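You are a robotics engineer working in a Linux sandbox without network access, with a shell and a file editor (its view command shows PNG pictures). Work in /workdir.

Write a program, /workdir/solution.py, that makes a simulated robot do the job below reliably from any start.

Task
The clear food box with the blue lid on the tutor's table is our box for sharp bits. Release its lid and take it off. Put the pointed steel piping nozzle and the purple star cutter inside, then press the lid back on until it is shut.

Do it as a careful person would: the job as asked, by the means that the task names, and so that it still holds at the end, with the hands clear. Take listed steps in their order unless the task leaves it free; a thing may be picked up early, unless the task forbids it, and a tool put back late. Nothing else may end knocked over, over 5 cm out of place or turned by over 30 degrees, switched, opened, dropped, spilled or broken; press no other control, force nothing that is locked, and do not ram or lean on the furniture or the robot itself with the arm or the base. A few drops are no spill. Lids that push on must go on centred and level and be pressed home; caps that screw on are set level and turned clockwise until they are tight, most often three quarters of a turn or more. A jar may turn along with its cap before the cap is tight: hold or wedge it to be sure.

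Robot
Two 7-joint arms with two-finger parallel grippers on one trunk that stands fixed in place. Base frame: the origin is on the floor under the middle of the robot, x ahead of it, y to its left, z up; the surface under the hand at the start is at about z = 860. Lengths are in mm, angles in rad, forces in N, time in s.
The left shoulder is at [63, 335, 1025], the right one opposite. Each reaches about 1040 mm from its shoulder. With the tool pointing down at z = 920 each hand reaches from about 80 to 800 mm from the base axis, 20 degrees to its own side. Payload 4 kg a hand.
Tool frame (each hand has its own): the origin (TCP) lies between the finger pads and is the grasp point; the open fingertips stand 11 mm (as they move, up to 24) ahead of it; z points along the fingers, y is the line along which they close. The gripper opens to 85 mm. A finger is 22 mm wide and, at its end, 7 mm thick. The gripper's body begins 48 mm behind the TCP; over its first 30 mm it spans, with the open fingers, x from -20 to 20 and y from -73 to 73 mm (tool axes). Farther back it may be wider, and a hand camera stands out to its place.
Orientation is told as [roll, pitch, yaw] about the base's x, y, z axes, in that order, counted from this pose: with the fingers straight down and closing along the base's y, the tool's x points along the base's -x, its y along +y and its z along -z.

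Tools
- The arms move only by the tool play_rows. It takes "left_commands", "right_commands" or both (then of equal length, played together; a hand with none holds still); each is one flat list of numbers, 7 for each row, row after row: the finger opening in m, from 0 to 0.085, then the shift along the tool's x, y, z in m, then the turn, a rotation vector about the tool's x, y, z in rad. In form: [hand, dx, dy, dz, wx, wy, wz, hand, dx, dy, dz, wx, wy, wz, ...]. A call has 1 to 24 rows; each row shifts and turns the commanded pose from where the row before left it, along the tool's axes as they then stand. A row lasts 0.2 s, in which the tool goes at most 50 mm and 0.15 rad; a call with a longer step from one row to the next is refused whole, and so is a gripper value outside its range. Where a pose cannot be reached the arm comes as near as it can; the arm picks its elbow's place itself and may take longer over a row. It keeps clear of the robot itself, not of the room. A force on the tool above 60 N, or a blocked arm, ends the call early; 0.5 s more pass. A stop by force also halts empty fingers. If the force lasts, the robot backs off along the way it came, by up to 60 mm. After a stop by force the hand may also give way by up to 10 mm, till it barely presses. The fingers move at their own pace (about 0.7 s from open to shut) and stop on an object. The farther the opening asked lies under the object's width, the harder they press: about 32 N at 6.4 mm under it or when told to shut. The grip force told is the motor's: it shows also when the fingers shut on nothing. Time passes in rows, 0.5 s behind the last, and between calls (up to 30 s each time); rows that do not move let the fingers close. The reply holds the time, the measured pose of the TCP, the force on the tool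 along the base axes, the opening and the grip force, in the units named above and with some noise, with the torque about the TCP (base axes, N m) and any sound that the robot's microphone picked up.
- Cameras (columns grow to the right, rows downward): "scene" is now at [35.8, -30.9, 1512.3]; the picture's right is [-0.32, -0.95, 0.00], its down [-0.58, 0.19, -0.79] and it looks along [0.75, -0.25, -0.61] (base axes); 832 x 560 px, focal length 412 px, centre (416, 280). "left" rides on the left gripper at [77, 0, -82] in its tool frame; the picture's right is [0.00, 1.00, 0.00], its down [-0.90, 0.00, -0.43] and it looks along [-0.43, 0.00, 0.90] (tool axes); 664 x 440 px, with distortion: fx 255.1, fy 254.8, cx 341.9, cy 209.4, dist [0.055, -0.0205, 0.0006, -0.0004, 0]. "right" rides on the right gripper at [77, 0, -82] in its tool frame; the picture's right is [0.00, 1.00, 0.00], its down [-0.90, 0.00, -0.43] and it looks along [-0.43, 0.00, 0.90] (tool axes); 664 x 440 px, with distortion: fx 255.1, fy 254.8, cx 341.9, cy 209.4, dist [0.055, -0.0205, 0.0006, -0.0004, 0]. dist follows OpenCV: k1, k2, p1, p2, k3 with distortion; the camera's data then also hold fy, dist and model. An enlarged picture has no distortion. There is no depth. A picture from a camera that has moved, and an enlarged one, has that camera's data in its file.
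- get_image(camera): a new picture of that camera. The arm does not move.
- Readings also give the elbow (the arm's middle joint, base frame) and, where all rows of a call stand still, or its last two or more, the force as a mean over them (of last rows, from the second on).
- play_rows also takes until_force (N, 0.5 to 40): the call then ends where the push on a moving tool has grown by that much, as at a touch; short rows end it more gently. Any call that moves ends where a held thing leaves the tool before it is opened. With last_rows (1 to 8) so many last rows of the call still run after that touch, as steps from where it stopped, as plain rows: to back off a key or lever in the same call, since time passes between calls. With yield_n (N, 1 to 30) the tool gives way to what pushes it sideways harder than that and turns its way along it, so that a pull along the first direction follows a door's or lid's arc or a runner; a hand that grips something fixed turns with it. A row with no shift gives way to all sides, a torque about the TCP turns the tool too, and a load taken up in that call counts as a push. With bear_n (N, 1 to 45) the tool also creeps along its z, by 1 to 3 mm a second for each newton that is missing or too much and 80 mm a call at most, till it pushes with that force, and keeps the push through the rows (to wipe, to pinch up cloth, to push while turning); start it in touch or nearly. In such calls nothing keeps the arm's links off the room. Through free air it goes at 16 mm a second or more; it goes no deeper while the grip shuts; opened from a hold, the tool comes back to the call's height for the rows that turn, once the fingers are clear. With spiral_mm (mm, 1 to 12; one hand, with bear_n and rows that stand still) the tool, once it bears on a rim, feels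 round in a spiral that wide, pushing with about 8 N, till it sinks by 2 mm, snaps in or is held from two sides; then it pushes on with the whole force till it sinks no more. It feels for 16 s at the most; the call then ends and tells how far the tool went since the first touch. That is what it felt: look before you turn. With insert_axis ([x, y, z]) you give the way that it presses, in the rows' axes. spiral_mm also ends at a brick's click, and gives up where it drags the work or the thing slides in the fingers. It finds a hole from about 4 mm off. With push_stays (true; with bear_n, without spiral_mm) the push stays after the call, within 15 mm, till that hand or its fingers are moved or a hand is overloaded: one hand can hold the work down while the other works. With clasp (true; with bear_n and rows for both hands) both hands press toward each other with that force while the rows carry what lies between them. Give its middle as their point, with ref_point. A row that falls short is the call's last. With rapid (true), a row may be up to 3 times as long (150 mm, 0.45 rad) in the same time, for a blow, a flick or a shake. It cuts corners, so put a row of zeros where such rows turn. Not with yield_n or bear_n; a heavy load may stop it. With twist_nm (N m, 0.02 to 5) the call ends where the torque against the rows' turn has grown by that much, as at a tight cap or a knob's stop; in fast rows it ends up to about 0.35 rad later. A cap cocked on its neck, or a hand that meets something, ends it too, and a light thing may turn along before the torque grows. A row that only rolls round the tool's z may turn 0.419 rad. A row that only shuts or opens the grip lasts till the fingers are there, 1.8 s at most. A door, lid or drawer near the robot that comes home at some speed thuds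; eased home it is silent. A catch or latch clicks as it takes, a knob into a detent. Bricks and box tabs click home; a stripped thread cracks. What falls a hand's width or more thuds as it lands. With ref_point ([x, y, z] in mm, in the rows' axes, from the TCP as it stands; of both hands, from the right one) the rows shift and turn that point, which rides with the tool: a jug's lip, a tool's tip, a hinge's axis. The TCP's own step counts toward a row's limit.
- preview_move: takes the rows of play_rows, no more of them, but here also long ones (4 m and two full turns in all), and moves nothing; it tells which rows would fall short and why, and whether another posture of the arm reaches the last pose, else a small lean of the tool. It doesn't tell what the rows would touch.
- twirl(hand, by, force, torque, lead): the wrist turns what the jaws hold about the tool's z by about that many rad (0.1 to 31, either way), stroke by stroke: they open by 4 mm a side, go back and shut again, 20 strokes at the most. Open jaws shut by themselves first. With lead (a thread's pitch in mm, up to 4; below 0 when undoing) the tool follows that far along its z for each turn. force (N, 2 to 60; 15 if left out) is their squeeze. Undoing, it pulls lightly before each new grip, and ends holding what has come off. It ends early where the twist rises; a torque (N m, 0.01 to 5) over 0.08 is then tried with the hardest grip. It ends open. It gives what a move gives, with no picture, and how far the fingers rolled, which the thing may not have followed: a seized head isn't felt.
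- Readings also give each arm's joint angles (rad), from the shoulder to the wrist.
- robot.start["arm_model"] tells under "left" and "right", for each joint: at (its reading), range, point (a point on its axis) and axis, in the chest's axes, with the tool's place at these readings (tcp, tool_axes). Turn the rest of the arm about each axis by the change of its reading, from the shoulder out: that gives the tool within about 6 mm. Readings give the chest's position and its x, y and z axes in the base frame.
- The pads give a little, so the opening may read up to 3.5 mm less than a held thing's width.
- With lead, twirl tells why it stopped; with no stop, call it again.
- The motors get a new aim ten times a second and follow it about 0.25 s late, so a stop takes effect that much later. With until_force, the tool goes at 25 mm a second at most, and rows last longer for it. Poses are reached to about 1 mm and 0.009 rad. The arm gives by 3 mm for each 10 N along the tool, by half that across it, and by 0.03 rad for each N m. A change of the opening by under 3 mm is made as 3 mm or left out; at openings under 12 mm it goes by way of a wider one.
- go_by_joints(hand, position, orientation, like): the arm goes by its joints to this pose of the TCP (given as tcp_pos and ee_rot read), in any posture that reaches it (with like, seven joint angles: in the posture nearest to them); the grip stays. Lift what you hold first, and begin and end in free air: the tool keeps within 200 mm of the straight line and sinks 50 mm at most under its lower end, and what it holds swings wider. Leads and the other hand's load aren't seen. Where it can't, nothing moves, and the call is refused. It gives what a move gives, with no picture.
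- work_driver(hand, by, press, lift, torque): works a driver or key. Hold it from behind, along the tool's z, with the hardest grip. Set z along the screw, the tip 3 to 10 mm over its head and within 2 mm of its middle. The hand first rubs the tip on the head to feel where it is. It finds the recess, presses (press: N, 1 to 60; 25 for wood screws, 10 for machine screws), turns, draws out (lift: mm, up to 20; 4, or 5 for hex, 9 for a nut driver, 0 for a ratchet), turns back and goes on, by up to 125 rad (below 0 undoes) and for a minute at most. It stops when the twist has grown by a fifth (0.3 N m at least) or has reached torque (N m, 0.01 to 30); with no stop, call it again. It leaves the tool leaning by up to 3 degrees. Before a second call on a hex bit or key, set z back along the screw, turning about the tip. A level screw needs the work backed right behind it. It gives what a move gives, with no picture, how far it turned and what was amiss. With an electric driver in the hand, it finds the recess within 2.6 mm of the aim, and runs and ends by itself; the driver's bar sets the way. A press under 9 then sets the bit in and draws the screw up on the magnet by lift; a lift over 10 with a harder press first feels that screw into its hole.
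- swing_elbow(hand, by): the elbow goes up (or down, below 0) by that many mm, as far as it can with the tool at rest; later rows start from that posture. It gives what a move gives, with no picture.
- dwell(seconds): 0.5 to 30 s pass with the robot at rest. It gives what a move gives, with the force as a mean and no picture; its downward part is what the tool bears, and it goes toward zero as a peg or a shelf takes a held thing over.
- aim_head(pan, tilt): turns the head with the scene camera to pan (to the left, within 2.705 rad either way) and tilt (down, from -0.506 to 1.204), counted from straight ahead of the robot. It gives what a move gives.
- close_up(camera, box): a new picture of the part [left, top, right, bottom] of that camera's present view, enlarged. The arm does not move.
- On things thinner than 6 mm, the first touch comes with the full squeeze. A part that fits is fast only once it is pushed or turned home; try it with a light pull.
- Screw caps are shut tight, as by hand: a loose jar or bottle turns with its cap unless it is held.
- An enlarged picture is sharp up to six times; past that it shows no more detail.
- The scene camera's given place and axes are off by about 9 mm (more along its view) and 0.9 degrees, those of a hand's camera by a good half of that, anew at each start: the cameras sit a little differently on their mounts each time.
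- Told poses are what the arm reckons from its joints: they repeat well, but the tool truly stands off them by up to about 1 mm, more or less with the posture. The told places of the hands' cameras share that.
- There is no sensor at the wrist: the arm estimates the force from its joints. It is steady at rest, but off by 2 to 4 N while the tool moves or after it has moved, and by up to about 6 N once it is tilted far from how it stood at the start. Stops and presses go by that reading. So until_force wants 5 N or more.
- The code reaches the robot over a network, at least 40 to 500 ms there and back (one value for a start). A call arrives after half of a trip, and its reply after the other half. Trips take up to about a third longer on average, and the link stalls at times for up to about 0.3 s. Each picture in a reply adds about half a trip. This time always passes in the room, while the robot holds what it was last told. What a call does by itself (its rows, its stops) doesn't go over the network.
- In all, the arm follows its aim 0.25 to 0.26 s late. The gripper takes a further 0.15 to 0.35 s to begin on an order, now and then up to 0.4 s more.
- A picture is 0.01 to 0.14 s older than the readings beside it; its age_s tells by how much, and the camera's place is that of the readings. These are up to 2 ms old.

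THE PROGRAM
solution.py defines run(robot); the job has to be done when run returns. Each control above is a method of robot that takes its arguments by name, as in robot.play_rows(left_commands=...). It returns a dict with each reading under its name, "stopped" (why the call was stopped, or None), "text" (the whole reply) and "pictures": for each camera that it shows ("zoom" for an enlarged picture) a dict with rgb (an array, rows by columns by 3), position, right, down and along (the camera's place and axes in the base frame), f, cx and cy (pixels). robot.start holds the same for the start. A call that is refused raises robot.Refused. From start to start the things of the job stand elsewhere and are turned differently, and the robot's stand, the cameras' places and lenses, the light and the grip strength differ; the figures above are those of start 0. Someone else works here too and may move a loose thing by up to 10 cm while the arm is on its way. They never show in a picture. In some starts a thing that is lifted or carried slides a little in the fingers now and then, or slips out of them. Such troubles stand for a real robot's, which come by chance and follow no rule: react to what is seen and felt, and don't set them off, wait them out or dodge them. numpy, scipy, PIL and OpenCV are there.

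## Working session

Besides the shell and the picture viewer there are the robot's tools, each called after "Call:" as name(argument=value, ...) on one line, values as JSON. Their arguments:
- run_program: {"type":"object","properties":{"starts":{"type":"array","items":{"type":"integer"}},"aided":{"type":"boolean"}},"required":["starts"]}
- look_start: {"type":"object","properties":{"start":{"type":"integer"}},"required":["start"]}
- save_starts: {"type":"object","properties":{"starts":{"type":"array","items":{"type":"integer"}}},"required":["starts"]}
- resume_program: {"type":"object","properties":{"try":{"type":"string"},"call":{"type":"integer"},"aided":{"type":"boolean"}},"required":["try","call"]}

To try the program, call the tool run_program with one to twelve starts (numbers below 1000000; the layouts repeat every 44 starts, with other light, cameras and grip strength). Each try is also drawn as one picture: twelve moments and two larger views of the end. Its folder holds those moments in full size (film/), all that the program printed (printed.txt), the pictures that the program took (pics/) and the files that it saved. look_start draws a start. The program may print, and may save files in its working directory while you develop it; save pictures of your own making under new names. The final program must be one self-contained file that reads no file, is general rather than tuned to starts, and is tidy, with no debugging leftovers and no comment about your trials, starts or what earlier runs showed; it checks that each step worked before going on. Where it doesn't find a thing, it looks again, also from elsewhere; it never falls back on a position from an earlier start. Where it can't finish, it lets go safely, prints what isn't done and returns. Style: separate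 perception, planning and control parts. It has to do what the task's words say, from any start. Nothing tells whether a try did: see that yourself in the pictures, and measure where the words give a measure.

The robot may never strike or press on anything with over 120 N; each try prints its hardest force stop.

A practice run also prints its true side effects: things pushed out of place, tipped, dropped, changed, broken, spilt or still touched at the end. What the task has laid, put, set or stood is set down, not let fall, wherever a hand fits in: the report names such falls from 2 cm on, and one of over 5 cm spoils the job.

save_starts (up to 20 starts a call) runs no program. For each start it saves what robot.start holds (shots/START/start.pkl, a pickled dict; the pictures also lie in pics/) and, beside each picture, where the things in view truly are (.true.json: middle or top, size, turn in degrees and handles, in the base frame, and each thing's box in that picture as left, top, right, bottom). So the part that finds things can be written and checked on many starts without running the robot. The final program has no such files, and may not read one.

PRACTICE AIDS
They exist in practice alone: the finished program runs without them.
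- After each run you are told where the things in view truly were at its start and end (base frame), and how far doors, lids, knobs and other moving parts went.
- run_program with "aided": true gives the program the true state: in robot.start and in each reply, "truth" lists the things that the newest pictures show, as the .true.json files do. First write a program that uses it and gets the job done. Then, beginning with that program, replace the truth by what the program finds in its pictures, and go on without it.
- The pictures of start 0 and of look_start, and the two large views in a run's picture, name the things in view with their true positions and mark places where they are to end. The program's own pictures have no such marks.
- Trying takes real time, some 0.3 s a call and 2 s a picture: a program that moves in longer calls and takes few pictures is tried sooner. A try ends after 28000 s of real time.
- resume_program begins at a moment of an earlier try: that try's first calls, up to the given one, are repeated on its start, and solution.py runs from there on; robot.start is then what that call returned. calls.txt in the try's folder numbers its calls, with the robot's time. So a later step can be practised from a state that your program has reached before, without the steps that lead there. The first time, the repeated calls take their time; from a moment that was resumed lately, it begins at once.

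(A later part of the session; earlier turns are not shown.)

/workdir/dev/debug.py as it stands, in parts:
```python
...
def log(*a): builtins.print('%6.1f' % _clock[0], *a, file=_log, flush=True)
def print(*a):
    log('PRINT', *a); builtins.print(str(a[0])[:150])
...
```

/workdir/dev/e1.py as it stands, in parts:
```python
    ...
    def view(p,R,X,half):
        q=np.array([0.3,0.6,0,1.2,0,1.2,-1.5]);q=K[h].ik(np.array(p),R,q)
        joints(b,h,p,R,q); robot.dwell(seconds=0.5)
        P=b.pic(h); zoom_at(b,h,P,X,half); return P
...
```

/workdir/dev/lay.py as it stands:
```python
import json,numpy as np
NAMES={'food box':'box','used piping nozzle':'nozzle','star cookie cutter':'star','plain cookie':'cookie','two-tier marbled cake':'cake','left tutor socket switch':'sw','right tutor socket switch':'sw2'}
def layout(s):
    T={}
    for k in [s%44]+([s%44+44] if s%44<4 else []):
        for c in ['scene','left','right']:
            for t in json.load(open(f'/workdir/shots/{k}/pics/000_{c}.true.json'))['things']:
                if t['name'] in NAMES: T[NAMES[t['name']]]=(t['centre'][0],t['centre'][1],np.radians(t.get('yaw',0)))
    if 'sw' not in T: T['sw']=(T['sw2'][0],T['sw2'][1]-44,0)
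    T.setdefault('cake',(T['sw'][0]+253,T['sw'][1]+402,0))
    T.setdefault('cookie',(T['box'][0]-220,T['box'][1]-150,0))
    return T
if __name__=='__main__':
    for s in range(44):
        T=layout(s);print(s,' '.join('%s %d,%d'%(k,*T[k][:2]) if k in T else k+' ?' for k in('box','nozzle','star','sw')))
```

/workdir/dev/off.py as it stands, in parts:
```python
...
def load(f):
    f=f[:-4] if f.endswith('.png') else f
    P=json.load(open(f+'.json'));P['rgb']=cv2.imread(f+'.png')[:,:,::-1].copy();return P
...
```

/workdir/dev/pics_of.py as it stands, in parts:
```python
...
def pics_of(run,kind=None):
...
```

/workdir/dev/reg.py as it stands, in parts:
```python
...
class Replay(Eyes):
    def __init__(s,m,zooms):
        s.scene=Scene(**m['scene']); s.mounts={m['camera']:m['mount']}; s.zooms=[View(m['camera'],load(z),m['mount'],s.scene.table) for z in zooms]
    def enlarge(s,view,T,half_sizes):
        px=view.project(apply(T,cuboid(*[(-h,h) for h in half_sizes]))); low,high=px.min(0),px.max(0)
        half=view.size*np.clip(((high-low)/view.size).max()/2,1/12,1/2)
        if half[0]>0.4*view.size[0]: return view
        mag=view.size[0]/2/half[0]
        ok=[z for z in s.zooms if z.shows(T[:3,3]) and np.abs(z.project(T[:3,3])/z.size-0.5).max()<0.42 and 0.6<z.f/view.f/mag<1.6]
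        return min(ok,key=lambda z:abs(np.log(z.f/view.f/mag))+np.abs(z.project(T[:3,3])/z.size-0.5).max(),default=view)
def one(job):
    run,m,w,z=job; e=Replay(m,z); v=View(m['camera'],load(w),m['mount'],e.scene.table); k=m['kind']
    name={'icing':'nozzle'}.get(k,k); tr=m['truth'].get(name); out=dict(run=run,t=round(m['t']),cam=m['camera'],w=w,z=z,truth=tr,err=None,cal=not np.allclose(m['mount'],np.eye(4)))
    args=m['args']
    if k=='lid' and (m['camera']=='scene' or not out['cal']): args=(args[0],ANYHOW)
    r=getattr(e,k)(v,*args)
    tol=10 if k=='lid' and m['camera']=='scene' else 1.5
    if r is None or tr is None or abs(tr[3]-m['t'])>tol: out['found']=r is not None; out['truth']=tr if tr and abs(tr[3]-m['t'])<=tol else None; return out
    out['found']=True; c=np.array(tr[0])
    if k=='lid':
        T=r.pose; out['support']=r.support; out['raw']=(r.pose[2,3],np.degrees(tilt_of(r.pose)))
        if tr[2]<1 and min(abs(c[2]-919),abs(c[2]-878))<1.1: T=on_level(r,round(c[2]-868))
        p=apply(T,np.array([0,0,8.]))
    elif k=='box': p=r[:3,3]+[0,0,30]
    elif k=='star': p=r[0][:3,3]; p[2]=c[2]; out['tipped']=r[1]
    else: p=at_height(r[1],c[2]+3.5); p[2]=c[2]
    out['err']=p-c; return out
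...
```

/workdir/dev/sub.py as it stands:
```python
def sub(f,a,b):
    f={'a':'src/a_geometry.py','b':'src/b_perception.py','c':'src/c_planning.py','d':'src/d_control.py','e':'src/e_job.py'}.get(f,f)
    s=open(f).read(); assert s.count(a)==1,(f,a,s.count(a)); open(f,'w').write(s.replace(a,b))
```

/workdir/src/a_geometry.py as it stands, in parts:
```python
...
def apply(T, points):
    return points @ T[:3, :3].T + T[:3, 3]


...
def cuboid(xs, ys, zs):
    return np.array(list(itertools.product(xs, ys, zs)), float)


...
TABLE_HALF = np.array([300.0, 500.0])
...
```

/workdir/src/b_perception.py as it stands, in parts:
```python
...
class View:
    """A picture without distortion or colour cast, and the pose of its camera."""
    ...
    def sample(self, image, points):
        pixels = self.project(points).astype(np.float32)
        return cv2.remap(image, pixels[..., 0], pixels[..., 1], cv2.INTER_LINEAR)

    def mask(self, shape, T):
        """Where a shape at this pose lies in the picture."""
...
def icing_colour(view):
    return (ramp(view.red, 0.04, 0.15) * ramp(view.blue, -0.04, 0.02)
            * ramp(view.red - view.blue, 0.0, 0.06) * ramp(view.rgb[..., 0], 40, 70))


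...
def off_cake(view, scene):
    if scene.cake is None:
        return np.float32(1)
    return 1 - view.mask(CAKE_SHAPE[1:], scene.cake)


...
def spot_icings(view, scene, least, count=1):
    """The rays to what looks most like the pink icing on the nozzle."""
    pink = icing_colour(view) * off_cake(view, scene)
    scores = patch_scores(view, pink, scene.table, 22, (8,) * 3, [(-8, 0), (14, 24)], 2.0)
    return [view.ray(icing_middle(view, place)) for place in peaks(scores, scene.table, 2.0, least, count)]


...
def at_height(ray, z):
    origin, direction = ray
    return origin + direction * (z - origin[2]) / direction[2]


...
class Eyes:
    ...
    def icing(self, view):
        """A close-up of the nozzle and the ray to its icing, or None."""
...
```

```bash
cd /workdir && cat > dev/t_cast2.py <<'EOF'
from off import *
from pics_of import *
import multiprocessing as mp
class V(View):
    def colour_cast(self,table):
        grid = cuboid(np.linspace(-0.7, 0.9, 70) * TABLE_HALF[0], np.linspace(-0.8, 0.8, 120) * TABLE_HALF[1], [0])
        colours = self.sample(self.rgb, apply(table, grid)[None])[0] + 1
        tints = colours / colours[:, 1:2]
        cast=np.ones(3); self.casts=[]
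        for _ in range(3):
            grey = (colours[:, 1] > 70) & (colours.max(1) < 250) & (np.abs(np.log(tints/cast)).max(1) < 0.17)
            cast=np.median(tints[grey], 0) if grey.sum() > 20 else cast
            self.casts.append(cast)
        return cast.astype('f4')
def one(run):
    try: P=list(pics_of(run))
    except Exception: return []
    out=[]
    for c in ('scene','left','right'):
        S=[np.array(V(c,load(w),m['mount'],m['scene']['table']).casts) for m,w,z in P if m['camera']==c]
        S=S[:10]
        if S: out.append((run,c,np.median(S,0),np.abs(np.log(np.array(S)[:,0]/np.array(S)[:,2])).max()))
    return out
if __name__=='__main__':
    cv2.setNumThreads(1)
    runs={}
    for f in sorted(glob.glob('runs/*/meta.pkl')): runs[f.split('start')[1]]=f[:-9]
    with mp.Pool(2) as P: R=sum(P.map(one,list(runs.values())),[])
    print(len(R))
    R.sort(key=lambda r:-np.abs(np.log(r[2][2])).max())
    for r in R[:10]: print(r[0],r[1],r[2][:,[0,2]].round(3).tolist(),r[3].round(3))
    print(np.percentile([r[3] for r in R],[50,90,99,100]))
EOF
time ./py dev/t_cast2.py
```

```text
379
runs/081_start4005 left [[1.1380000114440918, 0.9079999923706055], [1.1480000019073486, 0.8970000147819519], [1.1490000486373901, 0.8970000147819519]] 0.068
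runs/051_start123 right [[1.0820000171661377, 0.9039999842643738], [1.1069999933242798, 0.8769999742507935], [1.1069999933242798, 0.8769999742507935]] 0.038
runs/037_start30 left [[1.11899995803833, 0.9210000038146973], [1.121000051498413, 0.9210000038146973], [1.121000051498413, 0.9210000038146973]] 0.006
runs/042_start111 left [[0.8960000276565552, 1.0440000295639038], [0.8960000276565552, 1.0449999570846558], [0.8960000276565552, 1.0449999570846558]] 0.002
runs/034_start16 left [[1.1059999465942383, 0.9340000152587891], [1.1139999628067017, 0.9330000281333923], [1.1139999628067017, 0.9330000281333923]] 0.017
runs/051_start121 scene [[0.8989999890327454, 1.0449999570846558], [0.8989999890327454, 1.0449999570846558], [0.8989999890327454, 1.0449999570846558]] 0.0
runs/052_start131 right [[1.1069999933242798, 0.9139999747276306], [1.1100000143051147, 0.9129999876022339], [1.1100000143051147, 0.9129999876022339]] 0.006
runs/071_start3008 right [[1.1019999980926514, 0.9290000200271606], [1.1030000448226929, 0.9269999861717224], [1.1030000448226929, 0.9269999861717224]] 0.004
runs/081_start4005 right [[1.0700000524520874, 0.9110000133514404], [1.0750000476837158, 0.9070000052452087], [1.0750000476837158, 0.906000018119812]] 0.018
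runs/071_start3011 right [[1.0980000495910645, 0.9380000233650208], [1.1019999980926514, 0.9350000023841858], [1.1019999980926514, 0.9350000023841858]] 0.014
[0.   0.02 0.08 0.14]
real	1m44.481s
user	3m0.276s
sys	0m16.652s
```

```bash
cd /workdir && cat > /tmp/ed.py <<'EOF'
from sub import sub
sub('b',"def __init__(self, camera, picture, mount, table):","def __init__(self, camera, picture, mount, table, likely_cast=(1, 1, 1)):")
sub('b',"""        cast = self.colour_cast(table)
        self.rgb = np.minimum(self.rgb / cast, 255 / cast.max())  # Glare stays white.
""","""        self.cast = self.colour_cast(table, np.float32(likely_cast))
        self.rgb = np.minimum(self.rgb / self.cast, 255 / self.cast.max())  # Glare stays white.
""")
sub('b',"def colour_cast(self, table):","def colour_cast(self, table, likely):")
sub('b',"""        grey = (colours[:, 1] > 70) & (colours.max(1) < 250) & (np.abs(np.log(tints)).max(1) < 0.17)
        return np.median(tints[grey], 0) if grey.sum() > 20 else np.ones(3, np.float32)
""","""        grey = (colours[:, 1] > 70) & (colours.max(1) < 250) & (np.abs(np.log(tints / likely)).max(1) < 0.17)
        return np.median(tints[grey], 0) if grey.sum() > 20 else likely
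""")
sub('b',"return View(view.camera, picture, self.mounts[view.camera], self.scene.table)","return View(view.camera, picture, self.mounts[view.camera], self.scene.table, view.cast)")
sub('b',"""    \"\"\"The rays to what looks most like the pink icing on the nozzle.\"\"\"
    pink = icing_colour(view) * off_cake(view, scene)
""","""    \"\"\"The rays to what looks most like the pink icing on the nozzle. The star's reflection can look pink too.\"\"\"
    pink = icing_colour(view) * off_cake(view, scene)
    if scene.star is not None:
        pink *= 1 - 0.5 * view.mask([cuboid([-25, 25], [-25, 25], [-35, 20])], scene.star)
""")
EOF
./py /tmp/ed.py
python3 - <<'EOF'
import re
p='/workdir/dev/reg.py'; s=open(p).read()
s=s.replace("s.zooms=[View(m['camera'],load(z),m['mount'],s.scene.table) for z in zooms]","s.files=zooms; s.m=m")
s=s.replace("        mag=view.size[0]/2/half[0]\n","        mag=view.size[0]/2/half[0]\n        if not hasattr(s,'zooms'): s.zooms=[View(view.camera,load(z),s.m['mount'],s.scene.table,*([view.cast] if hasattr(view,'cast') else [])) for z in s.files]\n")
s=s.replace("    args=m['args']\n","    args=m['args']\n    if k=='star': args=(lambda ray:0,)\n")
open(p,'w').write(s)
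EOF
cat > dev/t_icing081.py <<'EOF'
from off import *
from pics_of import *
from reg import Replay
run='runs/081_start4005'
for m,w,z in pics_of(run,'icing'):
    if m['t']<250: continue
    e=Replay(m,z); v=View(m['camera'],load(w),m['mount'],e.scene.table)
    r=e.icing(v)
    print(round(m['t']),m['camera'],[at_height(r,882).round().tolist() for r in spot_icings(v,e.scene,0.05,3)],'->',r and at_height(r[1],866).round())
    for zz in getattr(e,'zooms',[]):
        print('      ',zz.cast.round(2),[(l,[at_height(r,882).round().tolist() for r in spot_icings(zz,e.scene,l)]) for l in (0.55,0.33)])
EOF
./py dev/t_icing081.py; cat dev/off.py; grep -n "View\b" dev/debug.py
```

```text
275 scene [[761.0, 79.0, 882.0], [589.0, -267.0, 882.0]] -> [782.  81. 866.]
       [1.02 1.   0.96] [(0.55, []), (0.33, [])]
       [1.02 1.   0.96] [(0.55, [[763.0, 79.0, 882.0]]), (0.33, [[763.0, 79.0, 882.0]])]
314 right [[780.0, 74.0, 882.0], [673.0, 472.0, 882.0]] -> [779.  80. 866.]
       [1.05 1.   0.93] [(0.55, [[780.0, 74.0, 882.0]]), (0.33, [[780.0, 74.0, 882.0]])]
317 right [[778.0, 80.0, 882.0]] -> [779.  79. 866.]
       [1.04 1.   0.95] [(0.55, [[778.0, 80.0, 882.0]]), (0.33, [[778.0, 80.0, 882.0]])]
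328 scene [[589.0, -267.0, 882.0], [803.0, 38.0, 882.0]] -> [821.  37. 866.]
       [1.02 1.   0.96] [(0.55, []), (0.33, [])]
       [1.02 1.   0.97] [(0.55, [[801.0, 37.0, 882.0]]), (0.33, [[801.0, 37.0, 882.0]])]
369 left [[816.0, 47.0, 882.0], [635.0, -232.0, 882.0]] -> [818.  41. 866.]
       [1.13 1.   0.92] [(0.55, []), (0.33, [[815.0, 47.0, 882.0]])]
       [1.22 1.   0.86] [(0.55, []), (0.33, [])]
385 right [[805.0, 14.0, 882.0], [370.0, -243.0, 882.0]] -> [813.  36. 866.]
       [1.12 1.   0.83] [(0.55, [[803.0, 11.0, 882.0]]), (0.33, [[803.0, 11.0, 882.0]])]
424 left [[819.0, 46.0, 882.0], [627.0, -234.0, 882.0], [611.0, -266.0, 882.0]] -> [818.  40. 866.]
       [1.26 1.   0.78] [(0.55, []), (0.33, [])]
431 scene [[589.0, -267.0, 882.0], [803.0, 38.0, 882.0]] -> [821.  38. 866.]
       [1.02 1.   0.96] [(0.55, []), (0.33, [])]
       [1.02 1.   0.97] [(0.55, [[801.0, 37.0, 882.0]]), (0.33, [[801.0, 37.0, 882.0]])]
470 left [[816.0, 47.0, 882.0], [635.0, -233.0, 882.0]] -> [818.  41. 866.]
       [1.13 1.   0.92] [(0.55, []), (0.33, [[816.0, 46.0, 882.0]])]
       [1.22 1.   0.86] [(0.55, []), (0.33, [])]
484 right [[806.0, 20.0, 882.0], [372.0, -158.0, 882.0], [370.0, 196.0, 882.0]] -> [813.  36. 866.]
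       [1.12 1.   0.83] [(0.55, [[802.0, 11.0, 882.0]]), (0.33, [[802.0, 11.0, 882.0]])]
525 left [[811.0, 42.0, 882.0]] -> [818.  41. 866.]
       [1.13 1.   0.92] [(0.55, [[811.0, 42.0, 882.0]]), (0.33, [[811.0, 42.0, 882.0]])]
555 left [[811.0, 41.0, 882.0]] -> [818.  41. 866.]
       [1.13 1.   0.91] [(0.55, [[811.0, 41.0, 882.0]]), (0.33, [[811.0, 41.0, 882.0]])]
558 left [[817.0, 41.0, 882.0]] -> [817.  41. 866.]
       [1.13 1.   0.92] [(0.55, [[817.0, 42.0, 882.0]]), (0.33, [[817.0, 42.0, 882.0]])]
583 left [[629.0, -10.0, 882.0]] -> [629.  -9. 866.]
       [1.13 1.   0.91] [(0.55, [[629.0, -10.0, 882.0]]), (0.33, [[629.0, -10.0, 882.0]])]
import sys,json,glob,pickle,time
sys.path.insert(0,'/workdir/dev')
for _f in sorted(glob.glob('/workdir/src/[a-z]_*.py')): exec(compile(open(_f).read(),_f,'exec'))
from lay import layout
np.set_printoptions(suppress=True,precision=2,linewidth=170)
def load(f):
    f=f[:-4] if f.endswith('.png') else f
    P=json.load(open(f+'.json'));P['rgb']=cv2.imread(f+'.png')[:,:,::-1].copy();return P
def true_scene(s):
    T=layout(s);u=lambda n,z=0: upright(T[n][0],T[n][1],860+z,T[n][2])
    return Scene(table=upright(T['sw'][0]+253,T['sw'][1]+17,860),box=u('box'),lid=u('box',51),nozzle=u('nozzle'),star=u('star'),cookie=u('cookie'),cake=u('cake'))
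def start_of(f): return int(f.split('_start')[1].split('/')[0].split('_')[0])
def save(name,im):
    cv2.imwrite(name,np.clip(im,0,255)[...,::-1].astype('u1') if im.ndim==3 else np.clip(im,0,255).astype('u1'))
def overlay(s,shape,scale=1):
    im=np.clip(s.view.rgb,0,255).astype('u1');im=cv2.resize(im,None,fx=scale,fy=scale)
    pts,_=outline_samples(s.view,shape,s.pose,2.0,LID_FLAPS if shape is LID_SHAPE else ())
    for p in s.view.project(apply(s.pose,pts)): cv2.circle(im,tuple(((p+.5)*scale).round().astype(int)),1,(255,0,0),-1)
    for p in s.pixels: cv2.circle(im,tuple(((p+.5)*scale).round().astype(int)),1,(0,255,0),-1)
    return im
def mount(*v): return nudge(np.array(v)/[1,1,1,1000,1000,1000])
61:_vinit = View.__init__
65:View.__init__ = _vi
```

```bash
cd /workdir && sed -n 55,70p dev/debug.py; time timeout 500 ./py dev/reg.py icing /tmp/reg_icing_new.pkl 'runs/052_*'; awk 'length>115{print FILENAME": "FNR}' src/*.py
```

```text
    wrap(Eyes, _n, _show)
_meet = meeting_point
def meeting_point(rays):
    r = _meet(rays); log('      icing', r[0], '%.1f' % r[1]); return r
import pickle, copy
_meta = []
_vinit = View.__init__
def _vi(self, camera, picture, *a):
    _vinit(self, camera, picture, *a); self.key = int(np.asarray(picture['rgb']).astype(np.int64).sum())
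    if _meta and _open[0]: _meta[-1]['zoom_keys'].append(self.key)
View.__init__ = _vi
_open = [False]
def _record(kind, eyes, view, **kw):
    sc = eyes.scene
    _meta.append(dict(kind=kind, key=view.key, zoom_keys=[], camera=view.camera, told=view.told, f=view.f, mount=eyes.mounts[view.camera], scene=dict(vars(sc)), truth=copy.deepcopy(_truth), t=_clock[0], **kw))
    pickle.dump(_meta, open('meta.pkl', 'wb'))
icing scene 28 missed 0 err pct [1.9 2.7 5.9 6. ]
icing hand 40 missed 0 err pct [1.3 2.2 2.7 2.9]
uncal missed 0 of 0
real	0m6.136s
user	0m9.773s
sys	0m1.549s
```

```bash
cd /workdir && cat src/a_geometry.py src/d_control.py
```

```text
"""Open the clear food box, put the piping nozzle and the star cutter in, and shut it again.

Lengths are in mm, angles in rad, and poses are 4 x 4 matrices in the base frame. The parts are:
geometry, perception, planning, control, and the job that ties them together.
"""
import itertools
import re
from dataclasses import dataclass, replace
from functools import partial

import cv2
import numpy as np
from scipy.optimize import least_squares
from scipy.spatial.transform import Rotation

# =====================================================================================
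# Geometry
# =====================================================================================

HANDS = ('left', 'right')
SHARP_BITS = ('nozzle', 'star')
TABLE_Z = 860.0
UP = np.array([0.0, 0.0, 1.0])
FINGERS_DOWN = np.diag([-1.0, 1.0, -1.0])


class Trouble(Exception):
    """A step could not be done."""


def other_hand(hand):
    return HANDS[1 - HANDS.index(hand)]


def pose(position=(0, 0, 0), axes=None):
    T = np.eye(4)
    T[:3, 3] = position
    if axes is not None:
        T[:3, :3] = axes
    return T


def turn(x=0.0, y=0.0, z=0.0):
    """The pose that only turns, by this rotation vector."""
    return pose(axes=Rotation.from_rotvec([x, y, z]).as_matrix())


def shift(x=0.0, y=0.0, z=0.0):
    return pose((x, y, z))


def nudge(step):
    """The pose of a shift and a rotation vector, given as six numbers."""
    return shift(*step[:3]) @ turn(*step[3:])


def step_of(T):
    return np.r_[T[:3, 3], Rotation.from_matrix(T[:3, :3]).as_rotvec()]


def inverse(T):
    return pose(-T[:3, :3].T @ T[:3, 3], T[:3, :3].T)


def apply(T, points):
    return points @ T[:3, :3].T + T[:3, 3]


def upright(x, y, z, yaw=0.0):
    return shift(x, y, z) @ turn(z=yaw)


def yaw_of(T):
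    return np.arctan2(T[1, 0], T[0, 0])


def tilt_of(T):
    return np.arccos(np.clip(T[2, 2], -1, 1))


def apart(A, B):
    """Distance and angle between two poses."""
    step = step_of(inverse(A) @ B)
    return np.linalg.norm(step[:3]), np.linalg.norm(step[3:])


def levelled(T, z):
    """The level pose at the same place, z over the table."""
    return upright(*T[:2, 3], TABLE_Z + z, yaw_of(T))


def turned_like(T, other, symmetry):
    """Of the poses in which a symmetric thing looks the same, the one nearest to another pose."""
    pitch = 2 * np.pi / symmetry
    return T @ turn(z=np.round(yaw_of(inverse(T) @ other) / pitch) * pitch)


def aim(heading, dip, roll=0.0):
    """Tool axes with the fingers pointing along a heading, dip under the horizontal.

    At roll 0 the fingers close horizontally and the camera rides on top.
    """
    along = np.array([np.cos(heading) * np.cos(dip), np.sin(heading) * np.cos(dip), -np.sin(dip)])
    closing = np.array([np.sin(heading), -np.cos(heading), 0.0])
    return pose(axes=np.column_stack([np.cross(closing, along), closing, along])) @ turn(z=roll)


def rounded_outline(half_length, half_width, radius, z, segments=6):
    """The corners of a rounded rectangle whose length lies along x."""
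    points = []
    for quarter, (sx, sy) in enumerate([(1, 1), (-1, 1), (-1, -1), (1, -1)]):
        for angle in (quarter + np.linspace(0, 1, segments + 1)) * np.pi / 2:
            points.append([sx * (half_length - radius) + radius * np.cos(angle),
                           sy * (half_width - radius) + radius * np.sin(angle), z])
    return np.array(points)


def rounded_distance(points, half_length, half_width, radius):
    """Signed distance in the plane from a rounded rectangle."""
    x = np.abs(points[..., 0]) - (half_length - radius)
    y = np.abs(points[..., 1]) - (half_width - radius)
    return np.hypot(np.maximum(x, 0), np.maximum(y, 0)) + np.minimum(np.maximum(x, y), 0) - radius


def cuboid(xs, ys, zs):
    return np.array(list(itertools.product(xs, ys, zs)), float)


def filled(xs, ys, zs, spacing):
    return cuboid(*(np.linspace(low, high, int(np.ceil((high - low) / spacing)) + 1)
                    for low, high in (xs, ys, zs)))


def stations(starts, ends, count):
    """Evenly spread poses from each start to each end, both included."""
    share = np.linspace(0, 1, count + 1)[:, None]
    turns = Rotation.from_matrix(starts[:, :3, :3].swapaxes(1, 2) @ ends[:, :3, :3]).as_rotvec()
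    turned = Rotation.from_rotvec((turns[:, None] * share).reshape(-1, 3)).as_matrix()
    poses = np.repeat(starts[:, None], count + 1, 1)
    poses[..., :3, :3] = poses[..., :3, :3] @ turned.reshape(len(starts), -1, 3, 3)
    poses[..., :3, 3] += (ends - starts)[:, None, :3, 3] * share
    return poses


def raised(poses, by):
    poses = np.array(poses)
    poses[..., 2, 3] += by
    return poses


def lying_cone(rings):
    """A part of the nozzle on its side, from its rings: each a way along the axis and a radius."""
    axis = shift(-13, 0, 11.5) @ turn(y=np.pi / 2 + 0.22)
    return apply(axis, np.vstack([rounded_outline(r, r, r, along, 3) for along, r in rings]))


def star_petals():
    spokes = np.arange(-3, 4)
    radius = (STAR_RADIUS - 0.9) * (1 - np.abs(spokes) / 6)
    angle = spokes * np.pi / 15
    flat = np.vstack([[0, 0], np.column_stack([radius * np.cos(angle), radius * np.sin(angle)])])
    petal = np.array([[x, y, z] for x, y in flat for z in (0, STAR_HEIGHT)])
    return [apply(turn(z=k * STAR_PITCH), petal) for k in range(5)]


# The things. Each has its origin under its middle; the lid's lies at its skirt's lower edge.
# A shape is a list of convex parts, each given by its corners.
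TABLE_HALF = np.array([300.0, 500.0])
RIM_Z, BOX_FLOOR_Z = 61.0, 4.0
LID_SHUT_Z, LID_RESTING_Z, LID_PARKED_Z = 51.0, 53.0, 10.0
LID_HALF_WIDTH, LID_DISH_Z = 49.0, 13.0
STAR_RADIUS, STAR_HEIGHT, STAR_PITCH = 27.2, 20.0, 2 * np.pi / 5
ICING_Z, LYING_ICING_X, LYING_ICING_Z = 24.5, 15.0, 6.0
FLANGE, FLANGE_WIDTH, FLANGE_Z = (81.0, 45.0, 25.6), 6.5, 59.5

LID_SHAPE = [np.vstack([rounded_outline(84.8, 48.75, 29.4, z) for z in (0, 15.4)])]
LID_FLAPS = [cuboid([side * 83.3, side * 86.3], [-25, 25], [-LID_PARKED_Z, 10]) for side in (1, -1)]
STAR_SHAPE = star_petals()
ON_TWO_TIPS = pose((0, -STAR_HEIGHT / 2, 22), [[0, 1, 0], [0, 0, 1], [1, 0, 0]])
TIPPED_STAR_SHAPE = [apply(ON_TWO_TIPS, petal) for petal in STAR_SHAPE]
LYING_STEEL = [lying_cone([(0, 12), (9, 11.3), (20, 8.8)])]
LYING_ICING = [lying_cone([(21, 9.5), (40, 3)])]
CAKE_SHAPE = [np.vstack([rounded_outline(r, r, r, z) for z in (0, top)])
              for r, top in [(122, 12), (100, 185), (68, 262)]]


@dataclass
class Scene:
    """What is known of the table: the poses of the things, None while one is not found.

    tipped names the nozzle if it lies on its side, and the star if it stands on two of its tips.
    boxed names the sharp bits that are in the box.
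    """
    table: np.ndarray = None
    box: np.ndarray = None
    lid: np.ndarray = None
    nozzle: np.ndarray = None
    star: np.ndarray = None
    cookie: np.ndarray = None
    cake: np.ndarray = None
    tipped: frozenset = frozenset()
    boxed: frozenset = frozenset()

    def place_box(self, T):
        """Note that the box stands under a pose; the bits in it have gone along."""
        last = T if self.box is None else self.box
        self.box = turned_like(levelled(T, 0), last, 2)
        for bit in self.boxed:
            setattr(self, bit, self.box @ inverse(last) @ getattr(self, bit))

    def slide(self, name, way):
        """Shift the lid or the box, with all that goes along."""
        for thing in moving_with(self, name):
            setattr(self, thing, shift(*way) @ getattr(self, thing))


def over_box(scene, T, margin=0.0):
    """Whether a thing's origin lies within the box's opening, seen from above."""
    return rounded_distance(apply(inverse(scene.box), T[:3, 3]), 75, 39, 20) < margin


def lid_is_parked(scene):
    return scene.lid[2, 3] < TABLE_Z + LID_PARKED_Z + 20 and tilt_of(scene.lid) < 0.14


def lid_leans(scene):
    """Whether the lid stands on the table and leans against the box."""
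    return tilt_of(scene.lid) > 0.14 and over_box(scene, scene.lid, 60) and not over_box(scene, scene.lid)


def over_lid(scene, T, margin=0.0):
    """Whether a thing's origin lies within the outline of the lid, which is off the box."""
    outside = rounded_distance(apply(inverse(scene.lid), T[:3, 3]), 85, 49, 29)
    return outside < margin and not over_box(scene, scene.lid)


def lid_covers(scene, name):
    """Whether the lid has come to lie on the table where a sharp bit was last seen."""
    bit = getattr(scene, name) if name in SHARP_BITS else None
    return bit is not None and bit[2, 3] < TABLE_Z + LID_PARKED_Z and over_lid(scene, bit, 10)


def moving_with(scene, name):
    """The things that go along when the lid or the box slides over the table."""
    if name == 'lid':
        return ['lid']
    known = [thing for thing in ('box', 'lid', *SHARP_BITS) if getattr(scene, thing) is not None]
    return [thing for thing in known if over_box(scene, getattr(scene, thing))]


def lid_is_seated(lid):
    """Whether the lid's skirt is down over the rim all round."""
    return tilt_of(lid) < 0.045 and abs(lid[2, 3] - TABLE_Z - LID_SHUT_Z) < 3.5


def lid_is_aloft(lid):
    """Whether the lid lies so high and so flat that only the box can be under it."""
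    return tilt_of(lid) < 0.2 and lid[2, 3] > TABLE_Z + LID_SHUT_Z - 10


def held_up(lid, meant):
    """By how much a corner of the lid stands higher than it is meant to."""
    corners = cuboid([-75, 75], [-46, 46], [0])
    return (apply(lid, corners) - apply(meant, corners))[:, 2].max()


# =====================================================================================
# Control
# =====================================================================================

BRISK, STEADY, SLOW, CREEPING = 30.0, 15.0, 5.0, 1.5  # mm in a row
ROWS_IN_A_CALL = 24


def steps_between(start, goal, pace):
    distance, angle = apart(start, goal)
    count = int(max(distance / pace, angle / min(0.12, pace / 100))) + 1
    poses = stations(start[None], goal[None], count)[0]
    return [step_of(inverse(here) @ there) for here, there in zip(poses, poses[1:])]


class Body:
    """Moves the robot, and keeps its latest readings and what it has heard."""

    def __init__(self, robot):
        self.robot, self.readings = robot, dict(robot.start)
        self.openings = dict.fromkeys(HANDS, WIDE_OPEN)
        self.sounds = []

    def call(self, control, **arguments):
        try:
            reply = getattr(self.robot, control)(**arguments)
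        except self.robot.Refused as refusal:
            raise Trouble(f'{control} was refused ({refusal})') from refusal
        self.readings.update(reply)
        self.sounds += re.findall(r'heard: (\w+)', reply['text'])
        return reply

    def tool(self, hand):
        axes = Rotation.from_euler('xyz', self.readings[hand + '_ee_rot']).as_matrix() @ FINGERS_DOWN
        return pose(self.readings[hand + '_tcp_pos'], axes)

    def posture(self, hand):
        return np.array(self.readings[hand + '_joint angles'], float)

    def gap(self, hand):
        return self.readings[hand + '_finger_gap']

    def holds(self, hand):
        return self.openings[hand] == 0 and self.gap(hand) > 1

    def play(self, hand, steps, **options):
        """Play steps of the tool. Returns why they were stopped, if they were."""
        for first in range(0, len(steps), ROWS_IN_A_CALL):
            rows = [[self.openings[hand] / 1000, *(step[:3] / 1000), *step[3:]]
                    for step in steps[first:first + ROWS_IN_A_CALL]]
            reply = self.call('play_rows', **{hand + '_commands': np.ravel(rows).tolist()}, **options)
            if reply['stopped'] and 'left the tool' in reply['stopped']:
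                self.openings[hand] = max(self.gap(hand), 15)
                raise Trouble(f'the {hand} hand lost what it held')
            if reply['stopped']:
                return reply['stopped']
        return None

    def move(self, hand, goal, pace=BRISK, exactly=False):
        """Go straight to a pose through free air."""
        for again in (False, True):
            stopped = self.play(hand, steps_between(self.tool(hand), goal, pace))
            if stopped:
                raise Trouble(f'the {hand} hand was stopped ({stopped})')
            distance, angle = apart(self.tool(hand), goal)
            if distance < 10 and angle < 0.06 and (again or not exactly):
                return
        raise Trouble(f'the {hand} hand fell short of its pose')

    def trace(self, hand, poses, pace):
        """Go through several poses without a halt."""
        stretches = map(partial(steps_between, pace=pace), [self.tool(hand), *poses], poses)
        stopped = self.play(hand, list(itertools.chain(*stretches)))
        if stopped:
            raise Trouble(f'the {hand} hand was stopped ({stopped})')

    def feel(self, hand, goal, pace=CREEPING, force=5.0):
        """Go straight to a pose until something is touched. Returns whether something was.

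        The force is only an estimate, so a touch counts once a second push gets no farther.
        """
        last = None
        while stopped := self.play(hand, steps_between(self.tool(hand), goal, pace), until_force=force):
            if 'blocked' in stopped or last is not None and apart(last, self.tool(hand))[0] < 2:
                return True
            last = self.tool(hand)
        return False

    def jaws(self, hand, opening, step=np.zeros(6)):
        """Set the fingers' opening, and meanwhile make one small step."""
        if opening != self.openings[hand] or step.any():
            self.openings[hand] = opening
            self.play(hand, [step, np.zeros(6)] if step.any() else [step])

    def grip(self, hand, width, leeway):
        """Shut the fingers on something of a known width."""
        self.jaws(hand, 0)
        if abs(self.gap(hand) - width) > leeway:
            raise Trouble(f'the {hand} fingers shut to {self.gap(hand):.0f} mm instead of {width:.0f}')

    def swing(self, hand, tool, posture):
        """Go by the joints to a pose, in a given posture."""
        angles = Rotation.from_matrix(tool[:3, :3] @ FINGERS_DOWN).as_euler('xyz')
        reply = self.call('go_by_joints', hand=hand, position=tool[:3, 3].tolist(),
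                          orientation=angles.tolist(), like=posture.tolist())
        if reply['stopped']:
            raise Trouble(f'the {hand} arm was stopped ({reply["stopped"]})')

    def press(self, hand, force):
        """Push straight down until the push has grown to a force."""
        tool = self.tool(hand)
        self.play(hand, steps_between(tool, raised(tool, -64), 2.7), until_force=force)

    def drag(self, hand, way):
        """Go a level way while bearing down on what the fingertips touch."""
        tool = self.tool(hand)
        self.play(hand, [np.zeros(6)] * 3 + steps_between(tool, shift(*way) @ tool, 6.0), bear_n=10.0)
```

```bash
cd /workdir && sed -n 1,340p src/c_planning.py
```

```text
# =====================================================================================
# Planning
# =====================================================================================

WIDE_OPEN = 85.0
WRIST_BEHIND_TCP = 309.5
STOWED = np.array([-0.7, 0.1, 0.0, 1.2, 0.0, 1.7, 0.0])
CARRY_Z = 84.0
PINCH_DIP = 0.6
LID_JAWS, SHEDDING_JAWS = 29.0, 56.0
OUTLOOKS = [(0.0, 1.15), (0.0, 0.6), (1.1, 0.8), (-1.1, 0.8)]  # heading and dip; glare differs between them


class Arm:
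    """The kinematics of one arm, for many postures at a time."""

    def __init__(self, start, hand):
        model = start['arm_model'][hand]
        chest = pose(start['chest position'], np.array(start['chest axes']).T)
        self.at, self.range = np.array(model['at']), np.array(model['range'])
        self.points = apply(chest, np.array(model['point']))
        axes = np.array(model['axis']) @ chest[:3, :3].T
        self.axes = axes / np.linalg.norm(axes, axis=1, keepdims=True)
        self.cross = np.cross(np.eye(3), self.axes[:, None])
        self.tool = chest @ pose(model['tcp'], np.array(model['tool_axes']).T)
        self.shoulder = np.r_[self.points[0, :2], self.points[1, 2]]

    def forward(self, postures):
        """The tool's poses, and a point on each joint's axis with that axis."""
        T = np.tile(np.eye(4), (len(postures), 1, 1))
        joint = T.copy()
        points, axes = [], []
        for point, axis, cross, angle in zip(self.points, self.axes, self.cross, (postures - self.at).T):
            points.append(T[:, :3, :3] @ point + T[:, :3, 3])
            axes.append(T[:, :3, :3] @ axis)
            angle = angle[:, None, None]
            joint[:, :3, :3] = np.eye(3) + np.sin(angle) * cross + (1 - np.cos(angle)) * (cross @ cross)
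            joint[:, :3, 3] = point - joint[:, :3, :3] @ point
            T = T @ joint
        return T @ self.tool, np.stack(points, 1), np.stack(axes, 1)

    def track(self, postures, goals, rounds, free=np.ones(7)):
        """Least joint motion towards the goals. Returns the postures and which ones got there."""
        for _ in range(rounds):
            tools, points, axes = self.forward(postures)
            turns = Rotation.from_matrix(goals[:, :3, :3] @ tools[:, :3, :3].swapaxes(1, 2)).as_rotvec()
            errors = np.hstack([(goals - tools)[:, :3, 3] / 300, turns])
            slopes = np.concatenate([np.cross(axes, tools[:, None, :3, 3] - points) / 300, axes], 2)
            slopes *= free[:, None]
            damped = slopes.swapaxes(1, 2) @ slopes + 1e-3 * np.eye(6)
            steps = (slopes @ np.linalg.solve(damped, errors[..., None]))[..., 0]
            postures = postures + steps / np.maximum(1, np.abs(steps).max(1, keepdims=True) / 0.5)
        return postures, np.linalg.norm(errors, axis=1) < 0.01

    def postures_for(self, goals):
        """Six postures for each goal: three places of the elbow, the wrist either way round."""
        toward = wrist_of(goals) - self.shoulder
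        seeds = np.tile([0, 0.5, 0, 1.3, 0, 1.1, 0], (len(goals), 3, 1))
        seeds[..., 0] = np.arctan2(toward[:, 1], toward[:, 0])[:, None] * self.axes[0, 2]
        seeds[..., 2] = [-0.5, 0, 0.5]
        seeds, goals = seeds.reshape(-1, 7), np.repeat(goals, 3, 0)
        roll = self.forward(seeds)[0][:, :3, :3].swapaxes(1, 2) @ goals[:, :3, :3]
        seeds[:, 6] = np.arctan2(roll[:, 1, 0] - roll[:, 0, 1], roll[:, 0, 0] + roll[:, 1, 1])
        seeds[:, 6] *= np.sign(self.axes[6] @ self.tool[:3, 2])
        postures = self.track(seeds, goals, 18, free=np.array([1, 1, 0, 1, 1, 1, 1]))[0]
        flipped = postures * [1, 1, 1, 1, 1, -1, 1] + [0, 0, 0, 0, np.pi, 0, np.pi]
        return (np.stack([postures, flipped], 1).reshape(-1, 6, 7) + np.pi) % (2 * np.pi) - np.pi

    def links(self, postures):
        """Middles of balls that fill the upper arm and the forearm."""
        points = self.forward(postures.reshape(-1, 7))[1]
        share = np.linspace(0, 1, 6)[:, None]
        balls = [points[:, None, a] * (1 - share) + points[:, None, b] * share for a, b in [(2, 3), (3, 5)]]
        return np.concatenate(balls, 1).reshape(*postures.shape[:-1], -1, 3)

    def strain(self, paths):
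        """How awkward each path of postures is; endless where it comes to a joint's stop."""
        slack = np.minimum(paths - self.range[:, 0], self.range[:, 1] - paths).min((1, 2))
        wrist_bend = np.abs(paths[..., 5]).min(1)
        travel = np.abs(np.diff(paths, axis=1)).sum((1, 2))
        cost = (2 * np.exp(-slack / 0.15) + 1.5 * np.exp(-wrist_bend / 0.15) + 0.04 * travel
                + 0.2 * np.abs(paths[..., 2]).max(1))
        return np.where(slack > 0.07, cost, np.inf)


def wrist_of(tools):
    return tools[..., :3, 3] - WRIST_BEHIND_TCP * tools[..., :3, 2]


def fingertip_ahead(opening):
    return np.sqrt(57 ** 2 - (opening / 2 - 6) ** 2) - 32.7


def hand_balls(opening):
    """The gripper, its camera and the wrist, as rows of x, y, z and radius in the tool's frame."""
    half, tip = opening / 2, fingertip_ahead(opening)
    rungs = [(11, half, half + 7, tip), (11, half, half + 7, tip - 7)]
    rungs += [(11 + 3 * (back > 30), half, half + 13.5, tip - back) for back in (12, 19, 26, 33, 40)]
    rungs += [(14, half + 4, half + 23, tip - 45), (19, half + 6, half + 32.5, tip - 50),
              (19, 30, half / 2 + 50, tip / 2 - 60), (19, 30, max(66, half + 28), -70), (19, 30, 58, -92)]
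    finger = np.vstack([cuboid([-x, 0, x], [inner, outer], [z]) for x, inner, outer, z in rungs])
    points = np.vstack([finger, finger * [1, -1, 1],
                        filled((-20, 20), (-30, 30), (-92, -48), 22),
                        filled((64, 97), (-14, 14), (-119, -80), 20),
                        filled((-55, -30), (-20, 20), (-126, -87), 25),
                        filled((40, 78), (-46, 46), (-173, -139), 35)])
    wrist = [[0, 0, -z, 42 + 6 * (z > 180)] for z in (125, 160, 200, 240, 280, 310)]
    return np.vstack([np.pad(points, ((0, 0), (0, 1))), wrist])


def body_balls(name, scene):
    """A carried thing, in its own frame."""
    if name == 'lid':
        points = np.vstack([filled((-70, 70), (-49, 49), (0, 17), 18),
                            filled((-86, 86), (-25, 25), (-10, 10), 22)])
    elif name == 'star':
        points = np.vstack(TIPPED_STAR_SHAPE if name in scene.tipped else STAR_SHAPE)
    elif name in scene.tipped:
        points = np.vstack([cuboid([-14, 8], [-11, 11], [0, 22]), cuboid([30], [-5, 5], [0, 12])])
    else:
        points = np.vstack([rounded_outline(12, 12, 12, z, 2) for z in (0, 25)] + [[0, 0, 46]])
    return np.pad(points, ((0, 0), (0, 1)))


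def slab(half_length, half_width, radius, low, high, x=0.0):
    def distance(points):
        side = rounded_distance(points - np.float32([x, 0, 0]), half_length, half_width, radius)
        cap = np.maximum(points[..., 2] - high, low - points[..., 2])
        return np.hypot(np.maximum(side, 0), np.maximum(cap, 0)) + np.minimum(np.maximum(side, cap), 0)
    return distance


def drum(radius, high):
    return slab(radius, radius, radius, -50, high)


def box_walls(points):
    """Distance to everything under the rim that is not the inside of the open box."""
    flare = 6 * np.clip(points[..., 2] / RIM_Z, 0, 1)
    side, cap = flare - rounded_distance(points, 69, 32.5, 17), points[..., 2] - RIM_Z
    return np.hypot(np.maximum(side, 0), np.maximum(cap, 0)) + np.minimum(np.maximum(side, cap), 0)


def obstacles(scene, other_arm=None):
    """For each thing: its pose, the distance functions of its parts, and the berth it is given."""
    standing = [drum(12, 6), drum(10.5, 18), drum(8.5, 44)]
    nozzle = [slab(23, 12, 8, -50, 24, x=8)] if 'nozzle' in scene.tipped else standing
    star = slab(STAR_RADIUS, 10, 1, -50, 50) if 'star' in scene.tipped else drum(STAR_RADIUS, STAR_HEIGHT)
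    things = {
        'table': (scene.table, [lambda points: points[..., 2]], 0),
        'rail': (scene.table, [slab(24, 510, 0, -50, 88, x=-290), slab(50, 135, 0, -50, 34, x=-240),
                               slab(34, 135, 0, -50, 80, x=-256)], 2),
        'trunk': (shift(x=-40), [slab(140, 130, 60, 0, 1700)], 0),
        'cake': (scene.cake, [drum(132, 13), drum(112, 195), drum(80, 270)], 4),
        'cookie': (scene.cookie, [drum(36, 9)], 4),
        'box': (scene.box, [slab(74, 38, 20, -50, 28), slab(81, 45, 25, 28, RIM_Z)], 2),
        'walls': (scene.box, [box_walls], 0),
        'lid': (scene.lid, [slab(86, 49, 27, -10, 17)], 2),
        'star': (scene.star, [star], 2),
        'nozzle': (scene.nozzle, nozzle, 2),
    }
    if other_arm is not None:
        balls = [lambda points, ball=ball: np.linalg.norm(points - ball[:3], axis=-1) - ball[3]
                 for ball in other_arm]
        things['arm'] = (pose(), balls, 10)
    return {name: entry for name, entry in things.items() if entry[0] is not None}


def obstacles_for(scene, name):
    """What is in the way of a thing that is moved. Bits in the box or under the lid do not hinder the lid."""
    things = obstacles(replace(scene, **{name: None}))
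    if name != 'lid':
        return things
    return {other: entry for other, entry in things.items()
            if not (lid_covers(scene, other) or other in SHARP_BITS and over_box(scene, entry[0]))}


def clearances(things, middles, radii):
    """For each thing, the room left between it and each set of balls. middles: sets x balls x 3."""
    rooms = []
    for T, parts, berth in things:
        local = apply(inverse(T).astype(np.float32), middles.astype(np.float32).reshape(-1, 3))
        distance = np.min([part(local) for part in parts], 0).reshape(middles.shape[:2])
        rooms.append((distance - radii).min(1) - berth)
    return np.array(rooms)


def swept(tools, balls):
    """The balls of a body at each of its poses. tools: sets x poses x 4 x 4."""
    middles = balls[:, :3] @ tools[..., :3, :3].swapaxes(-1, -2) + tools[..., None, :3, 3]
    return middles.reshape(len(tools), -1, 3), np.tile(balls[:, 3], tools.shape[1])


@dataclass
class Leg:
    """One straight stretch of a route; near names the things that the hand is meant to come close to."""
    opening: float
    near: tuple = ()
    steps: int = 2
    loaded: bool = False
    in_box: bool = False


@dataclass
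class Plan:
    """A route for one hand, with the arm's posture at each of its poses.

    choice is its number among the routes on offer, grip the tool's pose in the frame of the thing
    taken, spot the pose in which that is to end, and slide the way that it is slid over the table.
    """
    hand: str
    poses: np.ndarray
    postures: np.ndarray
    cost: float
    choice: int
    opening: float
    grip: np.ndarray = None
    spot: np.ndarray = None
    slide: np.ndarray = (0.0, 0.0, 0.0)


@dataclass
class Grips:
    """The ways to take a thing, in its own frame.

    Each way has four tool poses: to look from, close by, gripping, and drawn back after letting
    go. turns are the turns that leave the thing looking the same.
    """
    ways: np.ndarray
    costs: np.ndarray
    turns: np.ndarray
    opening: float
    width: float
    release: float

    def as_held(self, held):
        """The one way left to a hand that has the thing already, with the tool at held in its frame."""
        way = self.ways[np.abs(self.ways[:, 2, :3, :3] - held[:3, :3]).sum((1, 2)).argmin()]
        ways = np.array([[held, held, held, way[3] @ inverse(way[2]) @ held]])
        return replace(self, ways=ways, costs=np.zeros(1), turns=np.eye(4)[None])


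def top_grips(contact, overlap, headings, symmetry, opening, width, tilts, look_rolls=(0.0,)):
    """Grips from above, leaning about the line along which the fingers close."""
    ways, costs = [], []
    for heading, tilt, roll in itertools.product(headings, tilts, look_rolls):
        tool = shift(*contact) @ aim(heading, np.pi / 2 - tilt) @ shift(z=overlap - fingertip_ahead(width))
        fingertip_edge = contact[2] - overlap * np.cos(tilt) - 11 * abs(np.sin(tilt))
        tool = raised(tool, max(0, 1.5 - fingertip_edge))
        ways.append([tool @ shift(z=-100) @ turn(z=roll), tool @ shift(z=-50), tool, raised(tool, CARRY_Z)])
        costs.append(5 * tilt ** 2 - 0.4 * tilt + 3 * abs(np.sin(heading)))
    turns = np.array([turn(z=k * 2 * np.pi / symmetry) for k in range(symmetry)])
    return Grips(np.array(ways), np.array(costs), turns, opening, width, width + 6)


def pinch_pose(roll):
    """The tool across the lid's long edge: one finger under the skirt, one on the rim."""
    tool = shift(y=-LID_HALF_WIDTH) @ aim(np.pi / 2, PINCH_DIP) @ shift(x=10.3, z=-18.3)
    return tool @ turn(z=roll)


def grips_for(name, scene):
    tilts = np.array([-0.45, -0.3, -0.15, 0, 0.15, 0.25, 0.35, 0.45, 0.55])
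    both_ways, stereo = (0, np.pi), (-0.9, 0.9)
    if name == 'star' and name in scene.tipped:
        return top_grips((0, 0, 33), 9, both_ways, 2, 42, STAR_HEIGHT, tilts)
    if name == 'star':
        between_two_tips = (STAR_RADIUS * np.cos(STAR_PITCH), 0, 14)
        return top_grips(between_two_tips, 4.5, both_ways, 5, 70, 52, tilts)
    if name == 'nozzle' and name in scene.tipped:
        headings = [way + askew for way in both_ways for askew in (-0.4, 0, 0.4)]
        return top_grips((0, 0, 10), 5.5, headings, 1, 40, 19, tilts, stereo)
    if name == 'nozzle':
        return top_grips((0, 0, 22), 0, (0,), 18, 38, 15, tilts, stereo)
    ways = []
    for roll in (-np.pi / 2, np.pi / 2):
        tool = pinch_pose(roll)
        beside = shift(y=-20, z=2) @ tool
        ways.append([beside @ shift(z=-75), beside, tool, beside])
    return Grips(np.array(ways), np.zeros(2), np.array([turn(), turn(z=np.pi)]), 22, 21, 22)


def picking(thing, body, grips):
    """For each turn of a thing and each way to take it, the poses: look, close by, grip, lifted."""
    underside = apply(thing, body[:, :3])[:, 2].min() - body[:, 2].min()
    picks = (thing @ grips.turns)[:, None, None] @ grips.ways[:, :3]
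    return np.concatenate([picks, raised(picks[:, :, 2:], TABLE_Z + CARRY_Z - underside)], 2)


def placing(spots, grips, hooked):
    """For each spot and each way to hold a thing, the poses: over the spot, set down, drawn back."""
    places = spots[:, None, None] @ grips.ways[:, [2, 2, 3]]
    places[:, :, 0, 2, 3] += TABLE_Z + CARRY_Z - spots[:, None, 2, 3]
    if hooked:
        places[:, :, :2] = hooking(spots).swapaxes(0, 1)[:, None] @ grips.ways[:, 2:3]
    return places


def transfer_legs(scene, name, grips, to_box):
    """The stretches between the poses of picking and placing, and what each may come near."""
    thing, lid = getattr(scene, name), name == 'lid'
    from_box = ('box',) if lid and not lid_is_parked(scene) and over_box(scene, thing, 60) else ()
    source = ('table', 'lid') if not lid and over_lid(scene, thing) else ('table', *from_box)
    target = ('table', 'box') if lid and to_box else ('table',)
    in_box = to_box and not lid
    return [Leg(grips.opening, from_box, 2), Leg(grips.opening, source, 3), Leg(grips.width, source, 2),
            Leg(grips.width, steps=8, loaded=True),
            Leg(grips.release, target, 3, loaded=True, in_box=in_box),
            Leg(grips.release, target, 1, in_box=in_box)]


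class Planner:
    """Chooses, for each step, a hand and a route that it can reach and that keeps clear."""

    def __init__(self, start, posture_of):
        self.arms = {hand: Arm(start, hand) for hand in HANDS}
        self.posture_of = posture_of
        self.shunned = []

    def aversion(self, tools):
        """A cost for starting from where a step has gone wrong before."""
        costs = np.zeros(len(tools))
        for shunned in self.shunned:
            offsets = (tools - shunned)[:, :3] / [0.4, 0.4, 0.4, 40]
            costs += 2 * np.exp(-(offsets ** 2).sum((1, 2)))
        return costs

    def crowding(self, hand, routes, legs, things, load=None):
        """How tight each route is for the hand and its load; endless if it collides or is too far."""
        stretch = np.linalg.norm(wrist_of(routes) - self.arms[hand].shoulder, axis=-1)
        costs = np.exp((np.minimum(stretch.max(1), 730) - 722) / 14) + self.aversion(routes[:, 0])
        costs[(stretch.max(1) > 727) | (stretch.min(1) < 275)] = np.inf
        for k, leg in enumerate(legs):
            open_ = np.flatnonzero(np.isfinite(costs))
            if not len(open_):
                break
            tools = stations(routes[open_, k], routes[open_, k + 1], leg.steps)
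            skipped = (*leg.near, 'box' if leg.in_box else 'walls')
```

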